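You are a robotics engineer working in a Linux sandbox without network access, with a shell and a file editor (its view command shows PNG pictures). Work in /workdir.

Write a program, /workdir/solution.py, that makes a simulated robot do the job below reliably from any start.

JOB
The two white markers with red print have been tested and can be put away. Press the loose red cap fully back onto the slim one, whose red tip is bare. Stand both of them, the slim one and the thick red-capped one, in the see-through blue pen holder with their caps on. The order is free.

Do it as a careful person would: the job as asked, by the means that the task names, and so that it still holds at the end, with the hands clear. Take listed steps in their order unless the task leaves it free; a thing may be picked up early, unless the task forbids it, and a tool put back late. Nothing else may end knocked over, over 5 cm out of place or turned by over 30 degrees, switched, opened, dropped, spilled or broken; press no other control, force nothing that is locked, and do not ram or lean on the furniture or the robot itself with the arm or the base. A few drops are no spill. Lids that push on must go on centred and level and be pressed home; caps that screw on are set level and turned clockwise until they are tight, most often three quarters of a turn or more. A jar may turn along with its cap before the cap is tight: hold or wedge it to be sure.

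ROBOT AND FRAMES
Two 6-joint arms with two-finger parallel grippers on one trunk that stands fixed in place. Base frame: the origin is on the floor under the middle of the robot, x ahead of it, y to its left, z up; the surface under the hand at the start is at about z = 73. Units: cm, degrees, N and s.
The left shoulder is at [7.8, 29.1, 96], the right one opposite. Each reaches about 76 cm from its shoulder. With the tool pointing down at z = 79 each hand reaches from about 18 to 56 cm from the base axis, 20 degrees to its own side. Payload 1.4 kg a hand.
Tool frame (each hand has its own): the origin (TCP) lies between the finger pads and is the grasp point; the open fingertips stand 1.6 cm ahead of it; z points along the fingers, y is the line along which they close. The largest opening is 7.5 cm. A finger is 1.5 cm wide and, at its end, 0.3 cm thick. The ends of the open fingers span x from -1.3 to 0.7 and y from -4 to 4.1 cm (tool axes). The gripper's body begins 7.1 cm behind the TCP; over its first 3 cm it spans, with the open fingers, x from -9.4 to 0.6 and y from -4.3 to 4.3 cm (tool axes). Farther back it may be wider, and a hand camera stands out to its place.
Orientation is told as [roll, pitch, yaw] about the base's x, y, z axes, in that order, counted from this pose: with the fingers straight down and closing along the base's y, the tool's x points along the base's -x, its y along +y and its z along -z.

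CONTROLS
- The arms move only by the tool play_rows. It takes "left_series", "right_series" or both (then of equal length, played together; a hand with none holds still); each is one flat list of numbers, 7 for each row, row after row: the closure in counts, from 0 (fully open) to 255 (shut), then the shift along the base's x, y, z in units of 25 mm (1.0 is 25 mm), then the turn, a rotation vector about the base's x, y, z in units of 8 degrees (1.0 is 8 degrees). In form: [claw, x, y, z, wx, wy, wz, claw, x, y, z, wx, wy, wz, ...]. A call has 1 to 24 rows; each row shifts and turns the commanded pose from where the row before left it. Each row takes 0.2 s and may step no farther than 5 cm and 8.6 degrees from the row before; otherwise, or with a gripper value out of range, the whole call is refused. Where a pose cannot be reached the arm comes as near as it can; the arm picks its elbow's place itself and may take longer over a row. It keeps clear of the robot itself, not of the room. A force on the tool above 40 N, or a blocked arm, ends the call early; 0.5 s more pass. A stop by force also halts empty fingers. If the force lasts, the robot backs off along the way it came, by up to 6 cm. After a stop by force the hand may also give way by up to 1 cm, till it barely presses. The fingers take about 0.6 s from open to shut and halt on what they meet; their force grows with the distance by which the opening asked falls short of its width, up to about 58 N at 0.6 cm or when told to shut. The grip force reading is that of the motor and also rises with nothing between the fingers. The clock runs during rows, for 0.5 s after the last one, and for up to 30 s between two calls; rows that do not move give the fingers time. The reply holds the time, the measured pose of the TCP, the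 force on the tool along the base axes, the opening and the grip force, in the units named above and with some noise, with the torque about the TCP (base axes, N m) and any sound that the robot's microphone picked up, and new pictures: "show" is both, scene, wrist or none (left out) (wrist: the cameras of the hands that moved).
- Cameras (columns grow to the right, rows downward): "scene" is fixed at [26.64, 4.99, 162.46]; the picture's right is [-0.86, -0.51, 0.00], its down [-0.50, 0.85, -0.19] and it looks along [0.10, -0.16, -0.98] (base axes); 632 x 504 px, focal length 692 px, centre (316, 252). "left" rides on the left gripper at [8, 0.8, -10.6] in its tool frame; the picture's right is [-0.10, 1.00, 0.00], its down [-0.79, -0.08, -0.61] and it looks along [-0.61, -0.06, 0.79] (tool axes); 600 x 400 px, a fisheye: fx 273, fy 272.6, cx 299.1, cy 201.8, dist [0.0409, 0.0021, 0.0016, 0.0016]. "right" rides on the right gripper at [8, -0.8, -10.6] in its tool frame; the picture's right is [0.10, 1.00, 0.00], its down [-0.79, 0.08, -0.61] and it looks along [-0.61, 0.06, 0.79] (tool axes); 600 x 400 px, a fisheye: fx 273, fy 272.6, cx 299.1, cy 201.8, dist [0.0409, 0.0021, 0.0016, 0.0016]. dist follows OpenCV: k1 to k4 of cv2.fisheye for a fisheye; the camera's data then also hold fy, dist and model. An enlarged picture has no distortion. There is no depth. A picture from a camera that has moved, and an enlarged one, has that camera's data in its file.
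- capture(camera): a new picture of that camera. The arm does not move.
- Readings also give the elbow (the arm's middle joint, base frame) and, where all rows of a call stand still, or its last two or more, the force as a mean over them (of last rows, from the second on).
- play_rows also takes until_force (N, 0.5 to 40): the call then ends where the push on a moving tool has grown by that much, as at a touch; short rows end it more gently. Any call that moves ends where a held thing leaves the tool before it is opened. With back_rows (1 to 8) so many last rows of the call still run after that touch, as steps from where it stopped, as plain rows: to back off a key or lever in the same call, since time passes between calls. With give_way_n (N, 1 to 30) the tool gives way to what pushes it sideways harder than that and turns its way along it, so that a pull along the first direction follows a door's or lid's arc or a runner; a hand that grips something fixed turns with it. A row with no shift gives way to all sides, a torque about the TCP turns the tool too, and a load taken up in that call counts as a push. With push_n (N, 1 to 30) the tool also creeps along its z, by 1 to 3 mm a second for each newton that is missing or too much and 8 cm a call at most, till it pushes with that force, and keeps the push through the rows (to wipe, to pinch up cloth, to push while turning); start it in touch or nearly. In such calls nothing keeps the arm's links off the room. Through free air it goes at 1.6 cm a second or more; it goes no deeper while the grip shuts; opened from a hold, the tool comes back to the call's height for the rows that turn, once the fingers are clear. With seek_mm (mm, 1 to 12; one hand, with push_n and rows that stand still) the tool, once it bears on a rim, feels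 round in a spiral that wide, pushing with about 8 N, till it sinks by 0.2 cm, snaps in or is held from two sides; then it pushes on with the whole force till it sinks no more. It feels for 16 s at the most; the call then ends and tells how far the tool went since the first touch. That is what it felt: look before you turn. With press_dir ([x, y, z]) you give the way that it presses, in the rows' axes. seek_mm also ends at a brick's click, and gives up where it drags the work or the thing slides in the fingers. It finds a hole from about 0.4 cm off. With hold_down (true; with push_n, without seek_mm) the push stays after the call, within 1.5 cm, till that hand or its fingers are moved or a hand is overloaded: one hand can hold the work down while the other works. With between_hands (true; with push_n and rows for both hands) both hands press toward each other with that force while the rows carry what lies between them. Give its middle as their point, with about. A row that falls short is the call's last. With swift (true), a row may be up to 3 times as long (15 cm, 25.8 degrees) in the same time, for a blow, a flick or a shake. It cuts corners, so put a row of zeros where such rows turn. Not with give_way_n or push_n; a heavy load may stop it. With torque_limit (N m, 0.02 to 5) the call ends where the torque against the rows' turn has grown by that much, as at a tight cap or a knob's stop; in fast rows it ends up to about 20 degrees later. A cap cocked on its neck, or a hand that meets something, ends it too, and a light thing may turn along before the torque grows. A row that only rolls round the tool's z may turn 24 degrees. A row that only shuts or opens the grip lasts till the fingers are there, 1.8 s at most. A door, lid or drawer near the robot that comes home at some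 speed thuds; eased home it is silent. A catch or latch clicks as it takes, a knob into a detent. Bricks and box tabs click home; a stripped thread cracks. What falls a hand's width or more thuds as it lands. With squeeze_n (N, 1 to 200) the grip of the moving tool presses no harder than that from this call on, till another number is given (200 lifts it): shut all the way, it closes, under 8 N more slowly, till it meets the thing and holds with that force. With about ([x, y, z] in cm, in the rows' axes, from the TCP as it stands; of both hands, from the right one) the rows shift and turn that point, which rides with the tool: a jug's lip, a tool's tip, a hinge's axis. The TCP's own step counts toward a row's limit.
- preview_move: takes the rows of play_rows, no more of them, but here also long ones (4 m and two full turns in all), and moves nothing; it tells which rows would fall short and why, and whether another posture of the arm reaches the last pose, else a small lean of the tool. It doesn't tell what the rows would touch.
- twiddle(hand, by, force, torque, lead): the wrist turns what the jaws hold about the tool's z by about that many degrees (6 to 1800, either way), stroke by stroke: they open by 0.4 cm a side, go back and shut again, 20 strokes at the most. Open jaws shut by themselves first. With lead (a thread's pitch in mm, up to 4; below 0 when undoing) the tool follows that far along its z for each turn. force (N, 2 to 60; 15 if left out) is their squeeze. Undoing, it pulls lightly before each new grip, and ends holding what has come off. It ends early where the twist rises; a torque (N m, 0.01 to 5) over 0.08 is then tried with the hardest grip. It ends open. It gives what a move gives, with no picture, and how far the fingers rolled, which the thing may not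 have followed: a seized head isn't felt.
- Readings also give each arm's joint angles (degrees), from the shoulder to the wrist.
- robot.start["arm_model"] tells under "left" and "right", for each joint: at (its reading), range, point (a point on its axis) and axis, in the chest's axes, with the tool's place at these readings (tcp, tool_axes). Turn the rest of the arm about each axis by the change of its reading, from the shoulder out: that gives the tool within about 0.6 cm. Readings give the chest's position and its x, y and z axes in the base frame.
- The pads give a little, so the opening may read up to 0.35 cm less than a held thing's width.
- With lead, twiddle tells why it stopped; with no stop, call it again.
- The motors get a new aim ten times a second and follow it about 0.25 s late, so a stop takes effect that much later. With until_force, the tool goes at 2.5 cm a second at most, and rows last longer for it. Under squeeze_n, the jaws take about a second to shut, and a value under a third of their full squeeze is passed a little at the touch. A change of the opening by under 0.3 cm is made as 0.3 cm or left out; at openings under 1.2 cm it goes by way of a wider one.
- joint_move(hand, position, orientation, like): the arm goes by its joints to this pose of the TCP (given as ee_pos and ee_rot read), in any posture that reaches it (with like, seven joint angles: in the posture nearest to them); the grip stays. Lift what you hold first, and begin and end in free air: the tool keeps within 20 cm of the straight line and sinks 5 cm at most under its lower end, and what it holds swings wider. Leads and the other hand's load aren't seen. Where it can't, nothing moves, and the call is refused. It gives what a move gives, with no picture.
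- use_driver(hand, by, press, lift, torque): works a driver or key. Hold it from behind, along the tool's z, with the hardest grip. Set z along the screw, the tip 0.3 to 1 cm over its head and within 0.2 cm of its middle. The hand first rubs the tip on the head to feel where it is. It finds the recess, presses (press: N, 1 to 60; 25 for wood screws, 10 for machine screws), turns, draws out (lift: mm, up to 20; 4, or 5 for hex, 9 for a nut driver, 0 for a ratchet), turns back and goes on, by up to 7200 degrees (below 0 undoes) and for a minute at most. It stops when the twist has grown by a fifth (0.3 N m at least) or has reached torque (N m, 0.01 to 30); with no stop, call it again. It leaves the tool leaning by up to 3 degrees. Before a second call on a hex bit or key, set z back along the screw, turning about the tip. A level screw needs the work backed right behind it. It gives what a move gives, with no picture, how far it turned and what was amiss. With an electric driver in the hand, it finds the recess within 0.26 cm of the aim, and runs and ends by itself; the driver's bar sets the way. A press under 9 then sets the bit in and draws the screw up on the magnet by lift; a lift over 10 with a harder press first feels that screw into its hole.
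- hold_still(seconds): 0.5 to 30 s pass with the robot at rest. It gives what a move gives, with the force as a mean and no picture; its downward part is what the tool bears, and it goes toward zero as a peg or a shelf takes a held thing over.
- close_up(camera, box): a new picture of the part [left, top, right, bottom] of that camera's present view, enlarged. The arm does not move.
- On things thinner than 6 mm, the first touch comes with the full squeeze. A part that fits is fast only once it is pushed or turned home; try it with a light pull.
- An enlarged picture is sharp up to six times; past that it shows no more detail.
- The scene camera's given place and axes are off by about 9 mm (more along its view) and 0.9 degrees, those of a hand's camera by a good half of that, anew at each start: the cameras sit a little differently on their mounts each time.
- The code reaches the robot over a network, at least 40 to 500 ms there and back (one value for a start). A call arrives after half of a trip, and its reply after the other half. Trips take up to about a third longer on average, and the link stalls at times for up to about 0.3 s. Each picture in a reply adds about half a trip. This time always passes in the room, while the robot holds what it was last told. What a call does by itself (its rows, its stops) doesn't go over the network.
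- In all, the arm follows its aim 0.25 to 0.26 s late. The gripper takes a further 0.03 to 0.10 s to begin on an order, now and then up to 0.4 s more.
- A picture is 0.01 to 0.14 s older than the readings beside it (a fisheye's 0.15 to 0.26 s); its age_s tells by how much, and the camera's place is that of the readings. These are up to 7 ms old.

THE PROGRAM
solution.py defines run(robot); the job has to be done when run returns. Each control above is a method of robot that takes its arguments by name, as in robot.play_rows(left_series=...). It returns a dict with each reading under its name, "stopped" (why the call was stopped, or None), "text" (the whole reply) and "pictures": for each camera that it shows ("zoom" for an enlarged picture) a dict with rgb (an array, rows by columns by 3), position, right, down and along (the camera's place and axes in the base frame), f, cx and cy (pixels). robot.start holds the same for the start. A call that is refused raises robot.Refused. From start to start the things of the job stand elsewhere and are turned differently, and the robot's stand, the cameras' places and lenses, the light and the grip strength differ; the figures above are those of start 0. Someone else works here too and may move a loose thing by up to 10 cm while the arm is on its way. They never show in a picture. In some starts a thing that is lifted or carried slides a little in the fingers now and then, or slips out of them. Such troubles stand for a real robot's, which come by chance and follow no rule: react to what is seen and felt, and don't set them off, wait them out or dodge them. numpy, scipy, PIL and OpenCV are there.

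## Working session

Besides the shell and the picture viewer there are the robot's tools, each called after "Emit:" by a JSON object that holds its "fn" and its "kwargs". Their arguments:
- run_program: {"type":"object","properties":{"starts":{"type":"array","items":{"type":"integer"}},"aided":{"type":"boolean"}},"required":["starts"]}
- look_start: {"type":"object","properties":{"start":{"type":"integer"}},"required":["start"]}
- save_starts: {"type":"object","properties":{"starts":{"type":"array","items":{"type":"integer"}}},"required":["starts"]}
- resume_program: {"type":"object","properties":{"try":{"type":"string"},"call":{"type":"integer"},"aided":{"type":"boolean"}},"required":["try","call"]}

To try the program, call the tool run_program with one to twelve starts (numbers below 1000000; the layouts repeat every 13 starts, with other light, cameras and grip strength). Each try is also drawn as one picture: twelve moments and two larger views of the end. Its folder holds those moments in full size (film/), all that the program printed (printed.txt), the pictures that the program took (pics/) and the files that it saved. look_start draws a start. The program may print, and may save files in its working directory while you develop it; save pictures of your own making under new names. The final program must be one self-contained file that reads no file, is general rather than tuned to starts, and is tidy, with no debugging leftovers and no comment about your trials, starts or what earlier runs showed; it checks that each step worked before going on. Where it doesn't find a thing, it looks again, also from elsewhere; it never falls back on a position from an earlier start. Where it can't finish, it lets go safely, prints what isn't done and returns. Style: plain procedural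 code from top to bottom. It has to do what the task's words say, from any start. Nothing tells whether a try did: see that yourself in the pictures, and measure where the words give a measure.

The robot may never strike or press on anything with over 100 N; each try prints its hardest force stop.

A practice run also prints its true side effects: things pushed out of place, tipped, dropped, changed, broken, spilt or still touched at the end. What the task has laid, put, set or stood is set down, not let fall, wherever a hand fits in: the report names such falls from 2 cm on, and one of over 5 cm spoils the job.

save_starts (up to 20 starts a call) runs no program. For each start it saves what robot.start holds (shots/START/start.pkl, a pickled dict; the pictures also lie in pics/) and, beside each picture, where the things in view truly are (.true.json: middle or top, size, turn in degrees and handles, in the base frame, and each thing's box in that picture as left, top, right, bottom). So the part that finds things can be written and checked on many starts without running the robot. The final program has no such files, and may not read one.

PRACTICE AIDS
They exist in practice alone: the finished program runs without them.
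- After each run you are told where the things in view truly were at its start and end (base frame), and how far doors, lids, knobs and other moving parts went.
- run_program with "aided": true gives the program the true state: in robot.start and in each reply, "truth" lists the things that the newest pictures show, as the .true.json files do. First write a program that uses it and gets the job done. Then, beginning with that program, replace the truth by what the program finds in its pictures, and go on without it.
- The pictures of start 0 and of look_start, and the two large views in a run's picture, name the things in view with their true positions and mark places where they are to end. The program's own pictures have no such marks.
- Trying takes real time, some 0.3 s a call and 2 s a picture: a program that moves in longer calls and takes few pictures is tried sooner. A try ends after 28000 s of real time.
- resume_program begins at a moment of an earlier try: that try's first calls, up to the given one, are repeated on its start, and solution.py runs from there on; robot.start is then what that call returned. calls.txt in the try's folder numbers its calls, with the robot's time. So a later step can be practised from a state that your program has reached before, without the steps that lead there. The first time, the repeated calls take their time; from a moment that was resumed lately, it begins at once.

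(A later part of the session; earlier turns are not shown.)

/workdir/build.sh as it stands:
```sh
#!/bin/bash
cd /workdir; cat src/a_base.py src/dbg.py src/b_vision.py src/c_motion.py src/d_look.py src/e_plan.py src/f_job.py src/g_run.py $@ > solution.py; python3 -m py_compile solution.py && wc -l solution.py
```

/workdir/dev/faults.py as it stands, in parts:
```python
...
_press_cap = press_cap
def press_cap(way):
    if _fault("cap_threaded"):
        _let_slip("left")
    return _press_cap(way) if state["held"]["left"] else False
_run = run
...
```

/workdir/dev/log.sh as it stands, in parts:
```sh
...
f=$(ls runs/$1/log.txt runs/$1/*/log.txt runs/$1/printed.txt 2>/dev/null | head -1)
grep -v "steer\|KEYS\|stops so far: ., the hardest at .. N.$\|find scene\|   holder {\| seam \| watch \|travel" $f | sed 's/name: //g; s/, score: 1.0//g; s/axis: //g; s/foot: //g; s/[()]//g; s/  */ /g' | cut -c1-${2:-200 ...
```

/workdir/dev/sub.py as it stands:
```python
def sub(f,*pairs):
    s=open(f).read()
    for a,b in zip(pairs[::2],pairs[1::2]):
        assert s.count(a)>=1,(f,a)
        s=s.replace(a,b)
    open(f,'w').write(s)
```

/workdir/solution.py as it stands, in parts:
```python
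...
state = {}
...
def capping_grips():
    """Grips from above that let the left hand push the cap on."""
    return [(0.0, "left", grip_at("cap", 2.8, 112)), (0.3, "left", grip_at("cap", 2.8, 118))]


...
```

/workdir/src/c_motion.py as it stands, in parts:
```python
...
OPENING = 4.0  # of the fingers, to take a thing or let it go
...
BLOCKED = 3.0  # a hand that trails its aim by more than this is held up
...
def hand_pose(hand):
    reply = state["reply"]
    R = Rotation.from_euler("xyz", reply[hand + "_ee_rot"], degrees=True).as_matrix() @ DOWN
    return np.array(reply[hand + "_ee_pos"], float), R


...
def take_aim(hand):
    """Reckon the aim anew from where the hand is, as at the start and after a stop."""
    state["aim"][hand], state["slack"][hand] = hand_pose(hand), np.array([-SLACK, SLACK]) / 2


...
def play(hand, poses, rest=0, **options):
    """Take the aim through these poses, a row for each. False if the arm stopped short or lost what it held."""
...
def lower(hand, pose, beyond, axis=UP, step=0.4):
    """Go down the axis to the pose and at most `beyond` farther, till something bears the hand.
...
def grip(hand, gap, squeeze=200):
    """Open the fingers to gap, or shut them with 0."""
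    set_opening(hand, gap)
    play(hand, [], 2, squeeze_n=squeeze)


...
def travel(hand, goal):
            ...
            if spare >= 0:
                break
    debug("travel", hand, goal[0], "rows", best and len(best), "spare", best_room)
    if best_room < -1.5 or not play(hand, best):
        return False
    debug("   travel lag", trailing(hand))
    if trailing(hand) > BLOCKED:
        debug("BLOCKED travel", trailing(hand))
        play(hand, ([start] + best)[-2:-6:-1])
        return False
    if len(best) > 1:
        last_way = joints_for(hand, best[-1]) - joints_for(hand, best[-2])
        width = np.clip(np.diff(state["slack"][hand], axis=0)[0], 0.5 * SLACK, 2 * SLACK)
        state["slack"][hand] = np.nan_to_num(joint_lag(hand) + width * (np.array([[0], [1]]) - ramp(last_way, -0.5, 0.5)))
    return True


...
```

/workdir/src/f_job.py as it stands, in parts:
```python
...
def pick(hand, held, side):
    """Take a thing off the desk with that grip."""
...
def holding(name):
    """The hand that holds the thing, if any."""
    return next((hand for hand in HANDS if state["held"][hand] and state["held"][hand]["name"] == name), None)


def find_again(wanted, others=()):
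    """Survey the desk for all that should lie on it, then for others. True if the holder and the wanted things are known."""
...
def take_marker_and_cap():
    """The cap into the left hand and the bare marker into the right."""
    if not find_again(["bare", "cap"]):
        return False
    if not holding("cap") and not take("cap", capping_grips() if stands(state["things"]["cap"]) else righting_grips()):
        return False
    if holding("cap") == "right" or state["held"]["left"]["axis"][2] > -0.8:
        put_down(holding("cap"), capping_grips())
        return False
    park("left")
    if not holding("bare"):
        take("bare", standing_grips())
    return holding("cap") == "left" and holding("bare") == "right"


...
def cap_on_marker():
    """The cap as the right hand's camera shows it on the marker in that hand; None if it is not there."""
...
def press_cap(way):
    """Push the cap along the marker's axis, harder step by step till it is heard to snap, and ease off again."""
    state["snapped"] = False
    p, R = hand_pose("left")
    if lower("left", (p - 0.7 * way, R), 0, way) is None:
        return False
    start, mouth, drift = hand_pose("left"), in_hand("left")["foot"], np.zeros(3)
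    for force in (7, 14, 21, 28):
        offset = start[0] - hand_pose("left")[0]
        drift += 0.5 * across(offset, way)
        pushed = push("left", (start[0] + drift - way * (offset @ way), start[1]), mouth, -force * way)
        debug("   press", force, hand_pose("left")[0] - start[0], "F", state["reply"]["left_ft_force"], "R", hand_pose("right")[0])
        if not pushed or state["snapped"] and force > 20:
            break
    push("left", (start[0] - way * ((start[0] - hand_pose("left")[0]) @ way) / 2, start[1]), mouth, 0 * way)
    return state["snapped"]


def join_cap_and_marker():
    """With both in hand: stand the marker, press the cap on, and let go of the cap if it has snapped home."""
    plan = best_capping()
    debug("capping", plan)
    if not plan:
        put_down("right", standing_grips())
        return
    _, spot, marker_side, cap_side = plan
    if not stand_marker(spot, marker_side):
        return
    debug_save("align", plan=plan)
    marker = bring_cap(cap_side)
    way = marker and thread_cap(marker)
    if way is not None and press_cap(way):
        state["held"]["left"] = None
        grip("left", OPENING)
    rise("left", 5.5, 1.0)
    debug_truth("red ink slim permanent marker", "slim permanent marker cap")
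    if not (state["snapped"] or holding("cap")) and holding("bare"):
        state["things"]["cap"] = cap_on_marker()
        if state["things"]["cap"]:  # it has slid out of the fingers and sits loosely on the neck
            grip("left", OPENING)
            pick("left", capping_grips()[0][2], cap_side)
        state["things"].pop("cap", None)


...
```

```bash
cd /workdir && cat > /tmp/p.py <<'EOF'
exec(open('dev/sub.py').read())
sub('src/f_job.py',
'''    state["snapped"] = False
    p, R = hand_pose("left")
    if lower("left", (p - 0.7 * way, R), 0, way) is None:
        return False
''','''    p, R = hand_pose("left")
    if lower("left", (p - 0.7 * way, R), 0, way) is None:
        return
''',
''', mouth, 0 * way)
    return state["snapped"]
''',''', mouth, 0 * way)
''',
'''    if way is not None and press_cap(way):
        state["held"]["left"] = None
''','''    if way is not None:
        press_cap(way)
    if state["snapped"]:
        state["held"]["left"] = None
''',
'''    if not (state["snapped"] or holding("cap")) and holding("bare"):
        state["things"]["cap"] = cap_on_marker()
        if state["things"]["cap"]:  # it has slid out of the fingers and sits loosely on the neck
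            grip("left", OPENING)
            pick("left", capping_grips()[0][2], cap_side)
        state["things"].pop("cap", None)
''','''    loose = not state["snapped"] and not holding("cap") and holding("bare") and cap_on_marker()
    if loose:  # the cap has slid out of the fingers onto the neck
        state["things"]["cap"] = loose
        pick("left", capping_grips()[0][2], cap_side)
''',
'''    if not find_again(["bare", "cap"]):
        return False
''','''    if not find_again(["bare", "cap"]):
        return False
    state["snapped"] = False
''')
sub('src/c_motion.py',
'''        play(hand, ([start] + best)[-2:-6:-1])
''','''        play(hand, ([start] + best)[-2:-6:-1])
        take_aim(hand)
''')
sub('dev/faults.py','''    return _press_cap(way) if state["held"]["left"] else False''','''    return _press_cap(way) if state["held"]["left"] else None''')
EOF
python3 /tmp/p.py && ./build.sh && python3 -c "
import ast,sys
ast.parse(open('solution.py').read())"
```

```text
1708 solution.py
```

Emit:
{"fn": "run_program", "kwargs": {"starts": [402,403,404,401,410,500,501,502,503,504,505,506], "aided": true}}

```text
start 402: the program ran to its end; ended at 391 s after 269 calls; force stops 0; side effects: none; picture: runs/028_start402/film.png
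truly, at the start (base frame, cm): red ink permanent marker middle [49.8, 0.4, 73.8], turned 179.0 degrees; pen holder top [59.5, -10.8, 73.4], turned -28.0 degrees; red ink slim permanent marker middle [50.0, -16.6, 73.6], turned 180.0 degrees; slim permanent marker cap middle [39.9, -8.0, 75.1], turned 180.0 degrees; fineliner cap middle [55.1, -20.2, 73.6], turned -178.0 degrees; refillable permanent marker cap middle [51.8, 11.4, 73.8], turned 117.0 degrees; fineliner middle [54.9, -14.9, 73.5], turned -179.0 degrees; permanent marker cap middle [49.7, -4.7, 73.8], turned 179.0 degrees; pen holder middle [59.5, -10.8, 78.4], turned -28.0 degrees; black ink refillable permanent marker middle [56.4, 13.7, 73.8], turned 117.0 degrees; rubber stamp middle [54.0, 27.0, 76.9], turned -160.0 degrees; curled top note middle [68.7, -27.2, 75.9], its own corners [[73.0, -26.7, 79.0], [64.6, -28.8, 79.0], [64.8, -29.6, 73.6], [73.2, -27.5, 73.6]], 36% lying open; click pen middle [68.0, -26.2, 74.0], turned 104.0 degrees; sticky note pad middle [68.2, -25.2, 73.3], turned -166.0 degrees; click pen button middle [74.4, -24.7, 74.0], slid to -0.0 (shut 0.0, open 0.8); slim permanent marker cap middle [70.9, -0.7, 73.7], turned 28.0 degrees
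truly, at the end (base frame, cm): red ink permanent marker middle [61.4, -8.6, 80.0], turned -39.0 degrees; pen holder top [59.5, -10.8, 73.4], turned -28.0 degrees; red ink slim permanent marker middle [58.5, -12.6, 79.9], turned 5.0 degrees; rubber stamp middle [54.0, 27.0, 76.9], turned -160.0 degrees; fineliner cap middle [55.1, -20.2, 73.6], turned -178.0 degrees; refillable permanent marker cap middle [51.8, 11.4, 73.8], turned 117.0 degrees; slim permanent marker cap middle [58.5, -12.6, 85.0], turned 3.0 degrees; ink pad middle [55.0, 41.0, 73.8], turned 180.0 degrees; fineliner middle [54.9, -14.9, 73.5], turned -179.0 degrees; black ink refillable permanent marker middle [56.4, 13.7, 73.8], turned 117.0 degrees; pen holder middle [59.5, -10.8, 78.4], turned -28.0 degrees; permanent marker cap middle [61.4, -8.6, 85.2], turned -39.0 degrees; marker refill pot middle [55.0, 56.0, 76.5], turned -120.0 degrees
truly, parts that move: click pen button slides from 0 (shut) to 8 (open) mm: -0 at the start, -0 to -0 on the way, -0 at the end

start 403: the program ran to its end; ended at 362 s after 315 calls; force stops 0; side effects: none; picture: runs/028_start403/film.png
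truly, at the start (base frame, cm): red ink permanent marker middle [44.8, 0.4, 73.8], turned 179.0 degrees; pen holder top [55.2, -6.3, 73.4], turned -153.0 degrees; red ink slim permanent marker middle [45.0, -16.6, 73.6], turned 180.0 degrees; slim permanent marker cap middle [34.9, -8.0, 75.1], turned 180.0 degrees; refillable permanent marker cap middle [46.8, 11.4, 73.8], turned 117.0 degrees; permanent marker cap middle [44.7, -4.7, 73.8], turned 179.0 degrees; fineliner cap middle [50.1, 2.7, 73.6], turned 56.0 degrees; pen holder middle [55.2, -6.3, 78.4], turned -153.0 degrees; black ink refillable permanent marker middle [51.4, 13.7, 73.8], turned 117.0 degrees; rubber stamp middle [49.0, 27.0, 76.9], turned -160.0 degrees; fineliner middle [54.5, -0.2, 73.5], turned 56.0 degrees; curled top note middle [63.7, -27.2, 75.9], its own corners [[68.0, -26.7, 79.0], [59.6, -28.8, 79.0], [59.8, -29.6, 73.6], [68.2, -27.5, 73.6]], 36% lying open; click pen middle [63.0, -26.2, 74.0], turned 104.0 degrees; sticky note pad middle [63.2, -25.2, 73.3], turned -166.0 degrees
truly, at the end (base frame, cm): red ink permanent marker middle [54.7, -4.2, 80.0], turned -73.0 degrees; pen holder top [55.2, -6.3, 73.4], turned -153.0 degrees; red ink slim permanent marker middle [56.4, -8.4, 79.9], turned 13.0 degrees; rubber stamp middle [49.0, 27.0, 76.9], turned -160.0 degrees; ink pad middle [50.0, 41.0, 73.8], turned 180.0 degrees; refillable permanent marker cap middle [46.8, 11.4, 73.8], turned 117.0 degrees; black ink refillable permanent marker middle [51.4, 13.7, 73.8], turned 117.0 degrees; slim permanent marker cap middle [56.5, -8.4, 85.0], turned 31.0 degrees; permanent marker cap middle [54.7, -4.2, 85.2], turned -73.0 degrees; marker refill pot middle [50.0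, 56.0, 76.5], turned -120.0 degrees; pen holder middle [55.2, -6.3, 78.4], turned -153.0 degrees; curled top note middle [63.7, -27.2, 75.9], its own corners [[68.0, -26.7, 79.0], [59.6, -28.8, 79.0], [59.8, -29.6, 73.6], [68.2, -27.5, 73.6]], 36% lying open; fineliner cap middle [50.1, 2.7, 73.6], turned 56.0 degrees; click pen middle [63.0, -26.2, 74.0], turned 104.0 degrees; sticky note pad middle [63.2, -25.2, 73.3], turned -166.0 degrees; block of packing slips middle [64.0, 32.5, 73.5], turned -172.0 degrees
truly, parts that move: click pen button slides from 0 (shut) to 8 (open) mm: -0 at the start, -0 to -0 on the way, -0 at the end

start 404: the program ran to its end; ended at 317 s after 273 calls; force stops 0; side effects: none; picture: runs/028_start404/film.png
truly, at the start (base frame, cm): red ink permanent marker middle [49.8, 10.4, 73.8], turned 179.0 degrees; red ink slim permanent marker middle [50.0, -6.6, 73.6], turned 180.0 degrees; slim permanent marker cap middle [39.9, 2.0, 75.1], turned 180.0 degrees; refillable permanent marker cap middle [51.8, 21.4, 73.8], turned 117.0 degrees; permanent marker cap middle [49.7, 5.3, 73.8], turned 179.0 degrees; pen holder middle [58.8, -1.6, 78.4], turned 71.0 degrees; black ink refillable permanent marker middle [56.4, 23.7, 73.8], turned 117.0 degrees; fineliner middle [63.6, -5.5, 73.5], turned -79.0 degrees; rubber stamp middle [54.0, 37.0, 76.9], turned -160.0 degrees; curled top note middle [68.7, -17.2, 75.9], its own corners [[73.0, -16.7, 79.0], [64.7, -18.8, 79.0], [64.8, -19.6, 73.6], [73.2, -17.5, 73.6]], 36% lying open; sticky note pad middle [68.2, -15.2, 73.3], turned -166.0 degrees; click pen middle [68.0, -16.2, 74.0], turned 104.0 degrees; fineliner cap middle [68.7, -4.5, 73.6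], turned -79.0 degrees; slim permanent marker cap middle [70.9, 9.3, 73.7], turned 28.0 degrees; slim whiteboard marker cap middle [74.3, 13.5, 73.7], turned 20.0 degrees
truly, at the end (base frame, cm): red ink permanent marker middle [60.0, 0.4, 80.0], turned -8.0 degrees; pen holder top [58.6, -1.7, 73.4], turned 74.0 degrees; red ink slim permanent marker middle [57.7, -3.6, 79.9], turned 43.0 degrees; refillable permanent marker cap middle [51.8, 21.4, 73.8], turned 117.0 degrees; rubber stamp middle [54.0, 37.0, 76.9], turned -160.0 degrees; black ink refillable permanent marker middle [56.4, 23.7, 73.8], turned 117.0 degrees; slim permanent marker cap middle [57.7, -3.6, 85.0], turned 28.0 degrees; ink pad middle [55.0, 51.0, 73.8], turned 180.0 degrees
truly, parts that move: click pen button slides from 0 (shut) to 8 (open) mm: -0 at the start, -0 to -0 on the way, -0 at the end

start 401: the program ran to its end; ended at 343 s after 296 calls; force stops 0; side effects: none; picture: runs/028_start401/film.png
truly, at the start (base frame, cm): red ink permanent marker middle [39.8, 0.4, 73.8], turned 179.0 degrees; pen holder top [49.8, -11.6, 73.4], turned 9.0 degrees; red ink slim permanent marker middle [40.0, -16.6, 73.6], turned 180.0 degrees; refillable permanent marker cap middle [41.8, 11.4, 73.8], turned 117.0 degrees; slim permanent marker cap middle [29.9, -8.0, 75.1], turned 180.0 degrees; permanent marker cap middle [39.7, -4.7, 73.8], turned 179.0 degrees; black ink refillable permanent marker middle [46.4, 13.7, 73.8], turned 117.0 degrees; pen holder middle [49.8, -11.6, 78.4], turned 9.0 degrees; rubber stamp middle [44.0, 27.0, 76.9], turned -160.0 degrees; fineliner middle [46.3, -18.3, 73.5], turned 12.0 degrees; slim permanent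 marker cap middle [60.9, -0.7, 73.7], turned 28.0 degrees; fineliner cap middle [47.4, -23.4, 73.5], turned 12.0 degrees; slim whiteboard marker cap middle [64.3, 3.5, 73.7], turned 20.0 degrees; black ink slim permanent marker middle [63.3, -5.2, 73.7], turned 28.0 degrees; black ink slim whiteboard marker middle [66.0, -1.3, 73.7], turned 20.0 degrees; gel pen cap middle [68.2, 4.3, 73.6], turned -163.0 degrees
truly, at the end (base frame, cm): red ink permanent marker middle [50.1, -14.3, 80.0], turned -150.0 degrees; red ink slim permanent marker middle [50.7, -8.8, 79.9], turned 123.0 degrees; rubber stamp middle [44.0, 27.0, 76.9], turned -160.0 degrees; permanent marker cap middle [50.0, -14.3, 85.2], turned -150.0 degrees; ink pad middle [45.0, 41.0, 73.8], turned 180.0 degrees; fineliner cap middle [47.4, -23.4, 73.5], turned 12.0 degrees; refillable permanent marker cap middle [41.8, 11.4, 73.8], turned 117.0 degrees; fineliner middle [46.3, -18.3, 73.5], turned 12.0 degrees; black ink refillable permanent marker middle [46.4, 13.7, 73.8], turned 117.0 degrees; slim permanent marker cap middle [50.8, -8.8, 85.0], turned -28.0 degrees; pen holder middle [49.8, -11.6, 78.4], turned 9.0 degrees; marker refill pot middle [45.0, 56.0, 76.5], turned -120.0 degrees; curled top note middle [58.7, -27.2, 75.9], its own corners [[63.0, -26.7, 79.0], [54.7, -28.8, 79.0], [54.8, -29.6, 73.6], [63.2, -27.5, 73.6]], 36% lying open; click pen middle [58.0, -26.2, 74.0], turned 104.0 degrees; sticky note pad middle [58.2, -25.2, 73.3], turned -166.0 degrees; block of packing slips middle [59.0, 32.5, 73.5], turned -172.0 degrees
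truly, parts that move: click pen button slides from 0 (shut) to 8 (open) mm: -0 at the start, -0 to -0 on the way, -0 at the end

start 410: the program ran to its end; ended at 327 s after 252 calls; force stops 0; side effects: none; picture: runs/028_start410/film.png
truly, at the start (base frame, cm): red ink permanent marker middle [44.8, 10.4, 73.8], turned 179.0 degrees; pen holder top [56.1, -1.5, 73.4], turned 82.0 degrees; red ink slim permanent marker middle [45.0, -6.6, 73.6], turned 180.0 degrees; slim permanent marker cap middle [34.9, 2.0, 75.1], turned 180.0 degrees; permanent marker cap middle [44.7, 5.3, 73.8], turned 179.0 degrees; refillable permanent marker cap middle [46.8, 21.4, 73.8], turned 117.0 degrees; black ink refillable permanent marker middle [51.4, 23.7, 73.8], turned 117.0 degrees; pen holder middle [56.1, -1.5, 78.4], turned 82.0 degrees; rubber stamp middle [49.0, 37.0, 76.9], turned -160.0 degrees; slim permanent marker cap middle [65.9, 9.3, 73.7], turned 28.0 degrees; fineliner middle [61.5, -4.4, 73.5], turned -68.0 degrees; curled top note middle [63.7, -17.2, 75.9], its own corners [[68.0, -16.7, 79.0], [59.7, -18.8, 79.0], [59.8, -19.6, 73.6], [68.2, -17.5, 73.6]], 36% lying open; sticky note pad middle [63.2, -15.2, 73.3], turned -166.0 degrees; slim whiteboard marker cap middle [69.3, 13.5, 73.7], turned 20.0 degrees; click pen middle [63.0, -16.2, 74.0], turned 104.0 degrees; black ink slim permanent marker middle [68.3, 4.8, 73.7], turned 28.0 degrees
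truly, at the end (base frame, cm): red ink permanent marker middle [56.0, -4.3, 80.0], turned -131.0 degrees; pen holder top [56.1, -1.5, 73.4], turned 82.0 degrees; red ink slim permanent marker middle [57.3, 0.5, 79.9], turned 125.0 degrees; refillable permanent marker cap middle [46.8, 21.4, 73.8], turned 117.0 degrees; rubber stamp middle [49.0, 37.0, 76.9], turned -160.0 degrees; black ink refillable permanent marker middle [51.4, 23.7, 73.8], turned 117.0 degrees; ink pad middle [50.0, 51.0, 73.8], turned 180.0 degrees; permanent marker cap middle [55.9, -4.3, 85.2], turned -131.0 degrees; slim permanent marker cap middle [57.2, 0.5, 85.0], turned 156.0 degrees; curled top note middle [63.7, -17.2, 75.9], its own corners [[68.0, -16.7, 79.0], [59.7, -18.8, 79.0], [59.8, -19.6, 73.6], [68.2, -17.5, 73.6]], 36% lying open
truly, parts that move: click pen button slides from 0 (shut) to 8 (open) mm: -0 at the start, -0 to -0 on the way, -0 at the end

start 500: the simulator could not run this start; take another

start 501: the program ran to its end; ended at 353 s after 253 calls; force stops 0; side effects: none; picture: runs/028_start501/film.png
truly, at the start (base frame, cm): red ink permanent marker middle [44.8, 10.4, 73.8], turned 179.0 degrees; pen holder top [56.1, -1.5, 73.4], turned 82.0 degrees; red ink slim permanent marker middle [45.0, -6.6, 73.6], turned 180.0 degrees; refillable permanent marker cap middle [46.8, 21.4, 73.8], turned 117.0 degrees; slim permanent marker cap middle [34.9, 2.0, 75.1], turned 180.0 degrees; permanent marker cap middle [44.7, 5.3, 73.8], turned 179.0 degrees; black ink refillable permanent marker middle [51.4, 23.7, 73.8], turned 117.0 degrees; rubber stamp middle [49.0, 37.0, 76.9], turned -160.0 degrees; pen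 holder middle [56.1, -1.5, 78.4], turned 82.0 degrees; fineliner middle [61.5, -4.4, 73.5], turned -68.0 degrees; slim permanent marker cap middle [65.9, 9.3, 73.7], turned 28.0 degrees; curled top note middle [63.7, -17.2, 75.9], its own corners [[68.0, -16.7, 79.0], [59.7, -18.8, 79.0], [59.8, -19.6, 73.6], [68.2, -17.5, 73.6]], 36% lying open; sticky note pad middle [63.2, -15.2, 73.3], turned -166.0 degrees; click pen middle [63.0, -16.2, 74.0], turned 104.0 degrees; slim whiteboard marker cap middle [69.3, 13.5, 73.7], turned 20.0 degrees; black ink slim permanent marker middle [68.3, 4.8, 73.7], turned 28.0 degrees
truly, at the end (base frame, cm): red ink permanent marker middle [57.2, 0.8, 80.0], turned 14.0 degrees; pen holder top [56.1, -1.5, 73.4], turned 82.0 degrees; red ink slim permanent marker middle [55.7, -3.7, 79.9], turned -132.0 degrees; refillable permanent marker cap middle [46.8, 21.4, 73.8], turned 117.0 degrees; rubber stamp middle [49.0, 37.0, 76.9], turned -160.0 degrees; black ink refillable permanent marker middle [51.4, 23.7, 73.8], turned 117.0 degrees; ink pad middle [50.0, 51.0, 73.8], turned 180.0 degrees; slim permanent marker cap middle [55.7, -3.7, 85.0], turned -95.0 degrees; permanent marker cap middle [57.3, 0.9, 85.2], turned 14.0 degrees; curled top note middle [63.7, -17.2, 75.9], its own corners [[68.0, -16.7, 79.0], [59.7, -18.8, 79.0], [59.8, -19.6, 73.6], [68.2, -17.5, 73.6]], 36% lying open
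truly, parts that move: click pen button slides from 0 (shut) to 8 (open) mm: -0 at the start, -0 to -0 on the way, -0 at the end

start 502: the program ran to its end; ended at 329 s after 269 calls; force stops 0; side effects: none; picture: runs/028_start502/film.png
truly, at the start (base frame, cm): red ink permanent marker middle [44.8, 0.4, 73.8], turned 179.0 degrees; pen holder top [53.9, -10.3, 73.4], turned -23.0 degrees; red ink slim permanent marker middle [45.0, -16.6, 73.6], turned 180.0 degrees; slim permanent marker cap middle [34.9, -8.0, 75.1], turned 180.0 degrees; ink pad middle [50.0, 41.0, 73.8], turned 180.0 degrees; fineliner cap middle [50.3, -20.0, 73.6], turned -174.0 degrees; fineliner middle [49.7, -14.8, 73.5], turned -174.0 degrees; rubber stamp middle [49.0, 27.0, 76.9], turned -160.0 degrees; pen holder middle [53.9, -10.3, 78.4], turned -23.0 degrees; marker refill pot middle [50.0, 56.0, 76.5], turned -120.0 degrees; permanent marker cap middle [44.7, -4.7, 73.8], turned 179.0 degrees; curled top note middle [63.7, -27.2, 75.9], its own corners [[68.0, -26.7, 79.0], [59.6, -28.8, 79.0], [59.8, -29.6, 73.6], [68.2, -27.5, 73.6]], 36% lying open; mesh pen pot middle [50.5, 69.0, 77.9], turned 180.0 degrees; click pen middle [63.0, -26.2, 74.0], turned 104.0 degrees; sticky note pad middle [63.2, -25.2, 73.3], turned -166.0 degrees; refillable permanent marker cap middle [46.8, 11.4, 73.8], turned 117.0 degrees
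truly, at the end (base frame, cm): red ink permanent marker middle [52.2, -9.1, 80.0], turned -109.0 degrees; pen holder top [53.9, -10.3, 73.4], turned -23.0 degrees; red ink slim permanent marker middle [56.6, -11.6, 79.9], turned 8.0 degrees; rubber stamp middle [49.0, 27.0, 76.9], turned -160.0 degrees; fineliner cap middle [50.3, -20.0, 73.6], turned -174.0 degrees; ink pad middle [50.0, 41.0, 73.8], turned 180.0 degrees; permanent marker cap middle [52.1, -9.1, 85.2], turned -109.0 degrees; refillable permanent marker cap middle [46.8, 11.4, 73.8], turned 117.0 degrees; fineliner middle [49.7, -14.8, 73.5], turned -174.0 degrees; slim permanent marker cap middle [56.7, -11.7, 85.0], turned -31.0 degrees; black ink refillable permanent marker middle [51.4, 13.7, 73.8], turned 117.0 degrees; pen holder middle [53.9, -10.3, 78.4], turned -23.0 degrees; marker refill pot middle [50.0, 56.0, 76.5], turned -120.0 degrees; curled top note middle [63.7, -27.2, 75.9], its own corners [[68.0, -26.7, 79.0], [59.6, -28.8, 79.0], [59.8, -29.6, 73.6], [68.2, -27.5, 73.6]], 36% lying open; click pen middle [63.0, -26.2, 74.0], turned 104.0 degrees; sticky note pad middle [63.2, -25.2, 73.3], turned -166.0 degrees
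truly, parts that move: click pen button slides from 0 (shut) to 8 (open) mm: -0 at the start, -0 to -0 on the way, -0 at the end

start 503: the program ran to its end; ended at 290 s after 270 calls; force stops 0; side effects: none; picture: runs/028_start503/film.png
truly, at the start (base frame, cm): red ink permanent marker middle [44.8, 5.4, 73.8], turned 179.0 degrees; pen holder top [56.0, -3.9, 73.4], turned 9.0 degrees; red ink slim permanent marker middle [45.0, -11.6, 73.6], turned 180.0 degrees; slim permanent marker cap middle [34.9, -3.0, 75.1], turned 180.0 degrees; permanent marker cap middle [44.7, 0.3, 73.8], turned 179.0 degrees; fineliner middle [54.8, -9.9, 73.5], turned -142.0 degrees; pen holder middle [56.0, -3.9, 78.4], turned 9.0 degrees; refillable permanent marker cap middle [46.8, 16.4, 73.8], turned 117.0 degrees; fineliner cap middle [58.1, -14.0, 73.6], turned -141.0 degrees; curled top note middle [63.7, -22.2, 75.9], its own corners [[68.0, -21.7, 79.0], [59.7, -23.8, 79.0], [59.8, -24.6, 73.6], [68.2, -22.5, 73.6]], 36% lying open; black ink refillable permanent marker middle [51.4, 18.7, 73.8], turned 117.0 degrees; sticky note pad middle [63.2, -20.2, 73.3], turned -166.0 degrees; click pen middle [63.0, -21.2, 74.0], turned 104.0 degrees; rubber stamp middle [49.0, 32.0, 76.9], turned -160.0 degrees; black ink slim permanent marker middle [68.3, -0.2, 73.7], turned 28.0 degrees; slim permanent marker cap middle [65.9, 4.3, 73.7], turned 28.0 degrees
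truly, at the end (base frame, cm): red ink permanent marker middle [56.3, -6.5, 80.0], turned -135.0 degrees; pen holder top [56.0, -3.9, 73.4], turned 9.0 degrees; red ink slim permanent marker middle [56.6, -1.6, 79.9], turned 117.0 degrees; rubber stamp middle [49.0, 32.0, 76.9], turned -160.0 degrees; refillable permanent marker cap middle [46.8, 16.4, 73.8], turned 117.0 degrees; black ink refillable permanent marker middle [51.4, 18.7, 73.8], turned 117.0 degrees; ink pad middle [50.0, 46.0, 73.8], turned 180.0 degrees; permanent marker cap middle [56.3, -6.5, 85.2], turned -135.0 degrees; fineliner middle [54.8, -9.9, 73.5], turned -142.0 degrees; fineliner cap middle [58.1, -14.0, 73.6], turned -141.0 degrees; slim permanent marker cap middle [56.6, -1.6, 85.0], turned 146.0 degrees; curled top note middle [63.7, -22.2, 75.9], its own corners [[68.0, -21.7, 79.0], [59.7, -23.8, 79.0], [59.8, -24.6, 73.6], [68.2, -22.5, 73.6]], 36% lying open; pen holder middle [56.0, -3.9, 78.4], turned 9.0 degrees; marker refill pot middle [50.0, 61.0, 76.5], turned -120.0 degrees; click pen middle [63.0, -21.2, 74.0], turned 104.0 degrees; sticky note pad middle [63.2, -20.2, 73.3], turned -166.0 degrees
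truly, parts that move: click pen button slides from 0 (shut) to 8 (open) mm: -0 at the start, -0 to -0 on the way, -0 at the end

start 504: the program ran to its end; ended at 318 s after 291 calls; force stops 0; side effects: none; picture: runs/028_start504/film.png
truly, at the start (base frame, cm): red ink permanent marker middle [44.8, 0.4, 73.8], turned 179.0 degrees; pen holder top [54.2, -9.3, 73.4], turned -69.0 degrees; red ink slim permanent marker middle [49.0, -17.3, 73.6], turned 172.0 degrees; slim permanent marker cap middle [34.9, -8.0, 75.1], turned 180.0 degrees; refillable permanent marker cap middle [46.8, 11.4, 73.8], turned 117.0 degrees; permanent marker cap middle [44.7, -4.7, 73.8], turned 179.0 degrees; black ink refillable permanent marker middle [51.4, 13.7, 73.8], turned 117.0 degrees; fineliner middle [48.1, -9.4, 73.5], turned -39.0 degrees; fineliner cap middle [44.8, -13.4, 73.6], turned -39.0 degrees; rubber stamp middle [49.0, 27.0, 76.9], turned -160.0 degrees; pen holder middle [54.2, -9.3, 78.4], turned -69.0 degrees; slim permanent marker cap middle [65.9, -0.7, 73.7], turned 28.0 degrees; slim whiteboard marker cap middle [69.3, 3.5, 73.7], turned 20.0 degrees; black ink slim permanent marker middle [68.3, -5.2, 73.7], turned 28.0 degrees; ink pad middle [50.0, 41.0, 73.8], turned 180.0 degrees; black ink slim whiteboard marker middle [71.0, -1.3, 73.7], turned 20.0 degrees
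truly, at the end (base frame, cm): red ink permanent marker middle [54.1, -7.0, 80.0], turned -123.0 degrees; pen holder top [54.2, -9.3, 73.4], turned -69.0 degrees; red ink slim permanent marker middle [52.3, -9.5, 79.9], turned 54.0 degrees; rubber stamp middle [49.0, 27.0, 76.9], turned -160.0 degrees; fineliner cap middle [44.8, -13.4, 73.6], turned -39.0 degrees; refillable permanent marker cap middle [46.8, 11.4, 73.8], turned 117.0 degrees; ink pad middle [50.0, 41.0, 73.8], turned 180.0 degrees; slim permanent marker cap middle [52.2, -9.5, 85.0], turned 160.0 degrees; black ink refillable permanent marker middle [51.4, 13.7, 73.8], turned 117.0 degrees; permanent marker cap middle [54.0, -7.1, 85.2], turned -123.0 degrees; fineliner middle [48.1, -9.4, 73.5], turned -39.0 degrees; pen holder middle [54.2, -9.3, 78.4], turned -69.0 degrees; marker refill pot middle [50.0, 56.0, 76.5], turned -120.0 degrees; curled top note middle [63.7, -27.2, 75.9], its own corners [[68.0, -26.7, 79.0], [59.6, -28.8, 79.0], [59.8, -29.6, 73.6], [68.2, -27.5, 73.6]], 36% lying open; click pen middle [63.0, -26.2, 74.0], turned 104.0 degrees; sticky note pad middle [63.2, -25.2, 73.3], turned -166.0 degrees
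truly, parts that move: click pen button slides from 0 (shut) to 8 (open) mm: -0 at the start, -0 to -0 on the way, -0 at the end

start 505: the program ran to its end; ended at 364 s after 302 calls; force stops 0; side effects: none; picture: runs/028_start505/film.png
truly, at the start (base frame, cm): red ink permanent marker middle [39.8, 0.4, 73.8], turned 179.0 degrees; pen holder top [49.8, -11.6, 73.4], turned 9.0 degrees; red ink slim permanent marker middle [40.0, -16.6, 73.6], turned 180.0 degrees; ink pad middle [45.0, 41.0, 73.8], turned 180.0 degrees; marker refill pot middle [45.0, 56.0, 76.5], turned -120.0 degrees; rubber stamp middle [44.0, 27.0, 76.9], turned -160.0 degrees; fineliner cap middle [47.4, -23.4, 73.5], turned 12.0 degrees; fineliner middle [46.3, -18.3, 73.5], turned 12.0 degrees; mesh pen pot middle [45.5, 69.0, 77.9], turned 180.0 degrees; pen holder middle [49.8, -11.6, 78.4], turned 9.0 degrees; slim permanent marker cap middle [29.9, -8.0, 75.1], turned 180.0 degrees; curled top note middle [58.7, -27.2, 75.9], its own corners [[63.0, -26.7, 79.0], [54.7, -28.8, 79.0], [54.8, -29.6, 73.6], [63.2, -27.5, 73.6]], 36% lying open; permanent marker cap middle [39.7, -4.7, 73.8], turned 179.0 degrees; block of packing slips middle [59.0, 32.5, 73.5], turned -172.0 degrees; click pen middle [58.0, -26.2, 74.0], turned 104.0 degrees; sticky note pad middle [58.2, -25.2, 73.3], turned -166.0 degrees
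truly, at the end (base frame, cm): red ink permanent marker middle [48.4, -11.4, 80.0], turned 14.0 degrees; pen holder top [50.2, -11.7, 73.4], turned 8.0 degrees; red ink slim permanent marker middle [53.4, -11.9, 79.9], turned -163.0 degrees; rubber stamp middle [44.0, 27.0, 76.9], turned -160.0 degrees; permanent marker cap middle [48.4, -11.4, 85.2], turned 14.0 degrees; fineliner cap middle [47.4, -23.4, 73.5], turned 12.0 degrees; ink pad middle [45.0, 41.0, 73.8], turned 180.0 degrees; refillable permanent marker cap middle [41.8, 11.4, 73.8], turned 117.0 degrees; fineliner middle [46.3, -18.3, 73.5], turned 12.0 degrees; black ink refillable permanent marker middle [46.4, 13.7, 73.8], turned 117.0 degrees; slim permanent marker cap middle [53.5, -11.9, 85.0], turned 2.0 degrees; pen holder middle [50.2, -11.7, 78.4], turned 8.0 degrees; marker refill pot middle [45.0, 56.0, 76.5], turned -120.0 degrees; curled top note middle [58.7, -27.2, 75.9], its own corners [[63.0, -26.7, 79.0], [54.7, -28.8, 79.0], [54.8, -29.6, 73.6], [63.2, -27.5, 73.6]], 36% lying open; click pen middle [58.0, -26.2, 74.0], turned 104.0 degrees; sticky note pad middle [58.2, -25.2, 73.3], turned -166.0 degrees
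truly, parts that move: click pen button slides from 0 (shut) to 8 (open) mm: -0 at the start, -0 to -0 on the way, -0 at the end

start 506: the program ran to its end; ended at 383 s after 282 calls; force stops 0; side effects: none; picture: runs/028_start506/film.png
truly, at the start (base frame, cm): red ink permanent marker middle [49.8, 0.4, 73.8], turned 179.0 degrees; pen holder top [59.5, -10.8, 73.4], turned -28.0 degrees; red ink slim permanent marker middle [50.0, -16.6, 73.6], turned 180.0 degrees; ink pad middle [55.0, 41.0, 73.8], turned 180.0 degrees; marker refill pot middle [55.0, 56.0, 76.5], turned -120.0 degrees; slim permanent marker cap middle [39.9, -8.0, 75.1], turned 180.0 degrees; rubber stamp middle [54.0, 27.0, 76.9], turned -160.0 degrees; mesh pen pot middle [55.5, 69.0, 77.9], turned 180.0 degrees; fineliner cap middle [55.1, -20.2, 73.6], turned -178.0 degrees; permanent marker cap middle [49.7, -4.7, 73.8], turned 179.0 degrees; fineliner middle [54.9, -14.9, 73.5], turned -179.0 degrees; pen holder middle [59.5, -10.8, 78.4], turned -28.0 degrees; block of packing slips middle [69.0, 32.5, 73.5], turned -172.0 degrees; refillable permanent marker cap middle [51.8, 11.4, 73.8], turned 117.0 degrees; curled top note middle [68.7, -27.2, 75.9], its own corners [[73.0, -26.7, 79.0], [64.6, -28.8, 79.0], [64.8, -29.6, 73.6], [73.2, -27.5, 73.6]], 36% lying open; black ink refillable permanent marker middle [56.4, 13.7, 73.8], turned 117.0 degrees
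truly, at the end (base frame, cm): red ink permanent marker middle [58.0, -9.6, 80.0], turned -148.0 degrees; pen holder top [59.5, -10.8, 73.4], turned -28.0 degrees; red ink slim permanent marker middle [61.9, -12.3, 79.9], turned -2.0 degrees; rubber stamp middle [54.0, 27.0, 76.9], turned -160.0 degrees; fineliner cap middle [55.1, -20.2, 73.6], turned -178.0 degrees; refillable permanent marker cap middle [51.8, 11.4, 73.8], turned 117.0 degrees; ink pad middle [55.0, 41.0, 73.8], turned 180.0 degrees; permanent marker cap middle [58.0, -9.6, 85.2], turned -148.0 degrees; fineliner middle [54.9, -14.9, 73.5], turned -179.0 degrees; slim permanent marker cap middle [62.0, -12.3, 85.0], turned 5.0 degrees; black ink refillable permanent marker middle [56.4, 13.7, 73.8], turned 117.0 degrees; pen holder middle [59.5, -10.8, 78.4], turned -28.0 degrees; marker refill pot middle [55.0, 56.0, 76.5], turned -120.0 degrees
truly, parts that move: click pen button slides from 0 (shut) to 8 (open) mm: -0 at the start, -0 to -0 on the way, -0 at the end
```

```bash
cd /workdir; cat > dev/sum.sh <<'EOF'
#!/bin/bash
for d in runs/$1_start*; do [ -f $d/log.txt ] || continue
echo "== $d: $(grep -c ' stage ' $d/log.txt) staged; max travel lag $(grep 'travel lag' $d/log.txt | awk '{print $NF}' | sort -n | tail -1); touch $(grep '   touch' $d/log.txt | awk '{print $NF}' | tr '\n' ' '); gaps $(grep '\]    gap' $d/log.txt | awk '{print $NF}' | tr '\n' ' '); off $(grep '\]    off ' $d/log.txt | awk '{print $NF}' | tr '\n' ' '); sights $(grep -c '\] thread' $d/log.txt); part $(grep '   part' $d/log.txt | awk '{print $NF}' | tr '\n' ' '); seat $(grep '   seat' $d/log.txt | awk '{print $(NF-1),$NF}' | tr '\n' ' ')"
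grep "FAILED\|STOP\|DROPPED\|BLOCKED\|FAULT\|TEXT" $d/log.txt | grep -v "FAILED look_for_strays\|snap" | cut -c1-${2:-170}; cat $d/printed.txt 2>/dev/null | head -5; done
EOF
chmod +x dev/sum.sh; dev/sum.sh 028
```

```text
== runs/028_start401: 2 staged; max travel lag 0.85; touch 0.44 0.33 0.04 0.31 -0.03 ; gaps 1.51 1.8 1.28 1.16 1.13 1.28 ; off 0.21 ; sights 11; part 1 1 ; seat 0.74 9.15 
== runs/028_start402: 2 staged; max travel lag 1.24; touch 0.13 0.17 0.1 0.12 0.19 ; gaps 1.51 1.79 1.26 1.16 1.14 1.31 ; off 0.21 ; sights 6; part 1 1 ; seat 0.76 9.23 
== runs/028_start403: 2 staged; max travel lag 1.11; touch -0.04 -0.02 0.05 0.18 -0.09 ; gaps 1.5 1.54 1.6 1.29 1.12 1.25 ; off 0.15 ; sights 10; part 1 1 1 ; seat 0.79 9.22 
[26|22] TEXT [right hand out of reach, approached as far as the arm can: row 16 (row 16: the arm would meet the other arm; short by 0.6 cm and 0.0 degrees)]
[26|22] FAILED store_marker (thick,)
[37|28] TEXT [right hand out of reach, approached as far as the arm can: row 21 (row 21: the arm would meet the other arm; short by 0.8 cm and 0.0 degrees)]
[37|28] FAILED store_marker (thick,)
[56|43] FAILED store_marker (thick,)
== runs/028_start404: 2 staged; max travel lag 1.29; touch 0.17 0.36 0.34 0.05 0.42 ; gaps 1.52 1.73 1.27 1.15 1.12 1.25 ; off 0.06 ; sights 6; part 1 1 ; seat 0.71 9.21 
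== runs/028_start410: 1 staged; max travel lag 1.17; touch 0.04 0.11 0.21 -0.13 ; gaps 1.52 1.74 1.24 1.14 1.28 ; off 0.24 ; sights 8; part 1 1 ; seat 0.88 9.19 
== runs/028_start501: 1 staged; max travel lag 1.16; touch 0.23 0.26 -0.16 -0.4 ; gaps 1.52 1.63 1.23 1.16 1.25 ; off 0.05 ; sights 8; part 1 1 ; seat 0.87 9.26 
== runs/028_start502: 2 staged; max travel lag 0.79; touch 0.12 0.1 -0.09 0.51 -0.05 ; gaps 1.51 1.66 1.25 1.14 1.12 1.43 ; off 0.2 ; sights 5; part 1 1 ; seat 0.63 9.19 
== runs/028_start503: 1 staged; max travel lag 0.91; touch 0.33 0.18 0.23 0.06 ; gaps 1.52 1.77 1.25 1.12 1.25 ; off 0.22 ; sights 10; part 1 1 ; seat 0.79 9.22 
== runs/028_start504: 2 staged; max travel lag 0.91; touch 0.36 0.03 0.45 0.5 0.23 ; gaps 1.52 1.68 1.27 1.15 1.13 1.4 ; off 0.21 ; sights 8; part 1 1 ; seat 0.64 9.14 
== runs/028_start505: 2 staged; max travel lag 0.77; touch 0.67 0.24 0.14 0.38 0.39 ; gaps 1.58 1.61 1.27 1.15 1.15 1.43 ; off 0.1 ; sights 11; part 1 1 ; seat 0.72 9.08 
== runs/028_start506: 2 staged; max travel lag 0.89; touch 0.36 -0.01 0.03 0.21 0.01 ; gaps 1.6 1.78 1.27 1.16 1.13 1.3 ; off 0.13 ; sights 8; part 1 1 ; seat 0.88 9.23 
```

```bash
cd /workdir && grep -v "steer\|KEYS\|find scene\|   holder {" runs/028_start403/log.txt | sed -n 1,75p | sed 's/name: //g; s/, score: 1.0//g; s/axis: //g; s/foot: //g; s/[()]//g; s/  */ /g' | cut -c1-220
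```

```text
[0|0] mount [-0.17 -0.12 0.89] 0.51
[0|0] mount [-0.08 -0.05 -0.38] 0.46
[0|0] travel left [25. 30. 95.] rows 8 spare 6.99
[2|1] travel lag 0.2
[2|1] travel right [ 25. -30. 95.] rows 4 spare 2.15
[4|2] travel lag 0.13
[4|7] clip [-1. -0.05 0. ]
[4|7] SURVEY [56.6 -6.67 83.9 ] [thick mid [46.23 -0.4 73.85] axis [-0.01 -1. 0. ] score 0.94, bare mid [ 46.5 -17.04 73.65] axis [-0. -1. 0.] score 0.96, cap mid [36.44 -8.43 75.15] axis [0. 0. 1.] score 0.94]
[4|7] TRUTH thick [44.8, 0.4, 73.8] y179 t90; slim [45.0, -16.6, 73.6] y180 t90; cap [34.9, -8.0, 75.1] y180 t0; holder [55.2, -6.3, 78.4] y-153 t0
[4|7] take thick 3.14, right, {thick, [10.85, 0. , 5.96], [-0.91, 0. , -0.41]}, [ 0.99, -0.01, 0.12] easy 1.03
[4|7] stage thick 1.02, right, {thick, [-4.86, 0. , 2.66], [ 0.94, 0. , -0.34]}, [-1. , 0.01, 0. ]
[4|7] travel right [45.04 1.95 81.69] rows 15 spare 0.18
[10|8] travel lag 0.66
[10|9] pick thick mid [45.01 1. 74.2 ] axis [ 0.02 -1. -0.01] score 0.89 at [45.12 1.98 82.34] aside 1.5
[11|11] pick thick mid [44.76 0.98 74.24] axis [ 0.02 -1. -0.01] score 0.85 at [45. 2.49 78.11] aside 1.5
[18|18] touch -0.04
[20|19] gap 1.5
[22|21] grip right {thick, [-4.86, 0. , 2.66], [ 0.94, 0. , -0.34]} -> {thick, [-4.91, 0.03, 2.67], [ 0.95, 0. , -0.31], score: 0.67} gap 1.52
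[22|21] put down 0.47
[22|21] travel right [29.03 15.42 78.84] rows 18 spare -1.01
[26|22] TEXT [right hand out of reach, approached as far as the arm can: row 16 row 16: the arm would meet the other arm; short by 0.6 cm and 0.0 degrees]
[26|22] FAILED store_marker thick,
[26|22] travel right [ 31. -24. 88.] rows 14 spare 0.3
[30|23] travel lag 0.7
[30|27] clip [-1. -0.05 0. ]
[30|27] SURVEY [56.6 -6.67 83.9 ] [bare mid [ 46.5 -17.05 73.65] axis [-0. -1. 0.] score 0.96, cap mid [36.44 -8.43 75.15] axis [0. 0. 1.] score 0.94]
[30|27] TRUTH thick [29.7, -24.2, 86.7] y97 t78; slim [45.0, -16.6, 73.6] y180 t90; cap [34.9, -8.0, 75.1] y180 t0; holder [55.2, -6.3, 78.4] y-153 t0
[30|27] insertion right None
[30|27] put down 0.53
[30|27] travel right [29.03 15.42 78.84] rows 23 spare -1.01
[37|28] TEXT [right hand out of reach, approached as far as the arm can: row 21 row 21: the arm would meet the other arm; short by 0.8 cm and 0.0 degrees]
[37|28] FAILED store_marker thick,
[37|28] travel right [ 31. -24. 88.] rows 14 spare 0.3
[40|29] travel lag 0.99
[40|33] clip [-1. -0.05 0. ]
[40|33] SURVEY [56.6 -6.67 83.9 ] [bare mid [ 46.5 -17.05 73.65] axis [-0. -1. 0.] score 0.96, cap mid [36.44 -8.43 75.15] axis [0. 0. 1.] score 0.94]
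[40|33] TRUTH thick [29.6, -24.1, 86.3] y97 t78; slim [45.0, -16.6, 73.6] y180 t90; cap [34.9, -8.0, 75.1] y180 t0; holder [55.2, -6.3, 78.4] y-153 t0
[40|33] insertion right None
[40|33] put down 0.8
[40|33] travel right [37.74 11.21 78.84] rows 15 spare 0.3
[46|34] travel lag 0.37
[52|40] set down 0.38
[56|43] FAILED store_marker thick,
[56|43] travel right [ 25. -30. 95.] rows 18 spare 0.3
[60|44] travel lag 1.0
[60|49] clip [-1. -0.05 0. ]
[60|49] SURVEY [56.6 -6.67 83.9 ] [thick mid [38.6 8.6 73.85] axis [-0.52 -0.85 0. ] score 0.98, bare mid [ 46.5 -17.05 73.65] axis [-0. -1. 0.] score 0.96, cap mid [36.42 -8.42 75.15] axis [0. 0. 1.] score 0.94]
[60|49] TRUTH thick [37.5, 9.3, 73.8] y149 t90; slim [45.0, -16.6, 73.6] y180 t90; cap [34.9, -8.0, 75.1] y180 t0; holder [55.2, -6.3, 78.4] y-153 t0
[60|49] take thick 1.31, left, {thick, [10.85, 0. , 5.96], [-0.91, 0. , -0.41]}, [ 0.85, -0.52, 0. ] easy 0.04
[60|49] stage thick 0.04, left, {thick, [-5.15, 0. , 1. ], [ 1., 0., -0.]}, [-0.85, 0.52, 0. ]
[60|49] travel left [39.53 10.12 81.85] rows 11 spare 0.3
[65|50] travel lag 0.61
[65|51] pick thick mid [37.04 7.71 74.39] axis [-0.56 -0.83 -0.02] score 0.80 at [39.82 10.14 82.39] aside 0
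[67|53] pick thick mid [36.86 7.83 74.07] axis [-0.55 -0.83 0.04] score 0.79 at [38.01 9.05 78.4 ] aside 0
[74|60] touch -0.02
[76|61] gap 1.54
[77|63] grip left {thick, [-5.15, 0. , 1. ], [ 1., 0., -0.]} -> {thick, [-5.51, -0.05, 0.94], [1. , 0.01, 0. ], score: 0.67} gap 1.54
[77|63] put down 0.28
[77|63] travel left [32.29 8.78 78.81] rows 27 spare 0.3
[85|65] travel lag 0.45
[91|72] set down -0.02
[95|75] travel left [25. 30. 95.] rows 17 spare 0.3
[99|76] travel lag 0.37
[99|81] clip [-1. -0.05 0. ]
[99|81] SURVEY [56.6 -6.67 83.9 ] [thick mid [35.07 11.19 73.85] axis [0.48 0.88 0. ] score 0.97, bare mid [ 46.5 -17.05 73.65] axis [-0. -1. 0.] score 0.96, cap mid [36.43 -8.44 75.15] axis [0. 0. 1.] score 0.94]
[99|81] TRUTH thick [33.5, 11.1, 73.8] y-29 t90; slim [45.0, -16.6, 73.6] y180 t90; cap [34.9, -8.0, 75.1] y180 t0; holder [55.2, -6.3, 78.4] y-153 t0
[99|81] take thick 0.59, left, {thick, [10.85, 0. , 5.96], [-0.91, 0. , -0.41]}, [-0.87, 0.48, -0.12]
[99|81] travel left [37.55 15.99 81.88] rows 10 spare 0.3
[104|82] travel lag 0.39
[104|83] pick thick mid [33.78 10.93 74.17] axis [ 0.51 0.86 -0.02] score 0.91 at [37.78 16.09 82.18] aside 0
[105|85] pick thick mid [33.53 11.09 74.12] axis [ 0.51 0.86 -0.02] score 0.93 at [36.42 15.46 78.11] aside 0
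[114|93] touch 0.05
[115|94] gap 1.6
[116|96] grip left {thick, [10.85, 0. , 5.96], [-0.91, 0. , -0.41]} -> {thick, [10.63, 0.19, 5.9 ], [-0.91, -0.01, -0.42], score: 0.75} gap 1.6
[116|96] insertion left 2.27, [-0.71, 2.35, 0. ], [0.64, 0.77, 0. ]
```

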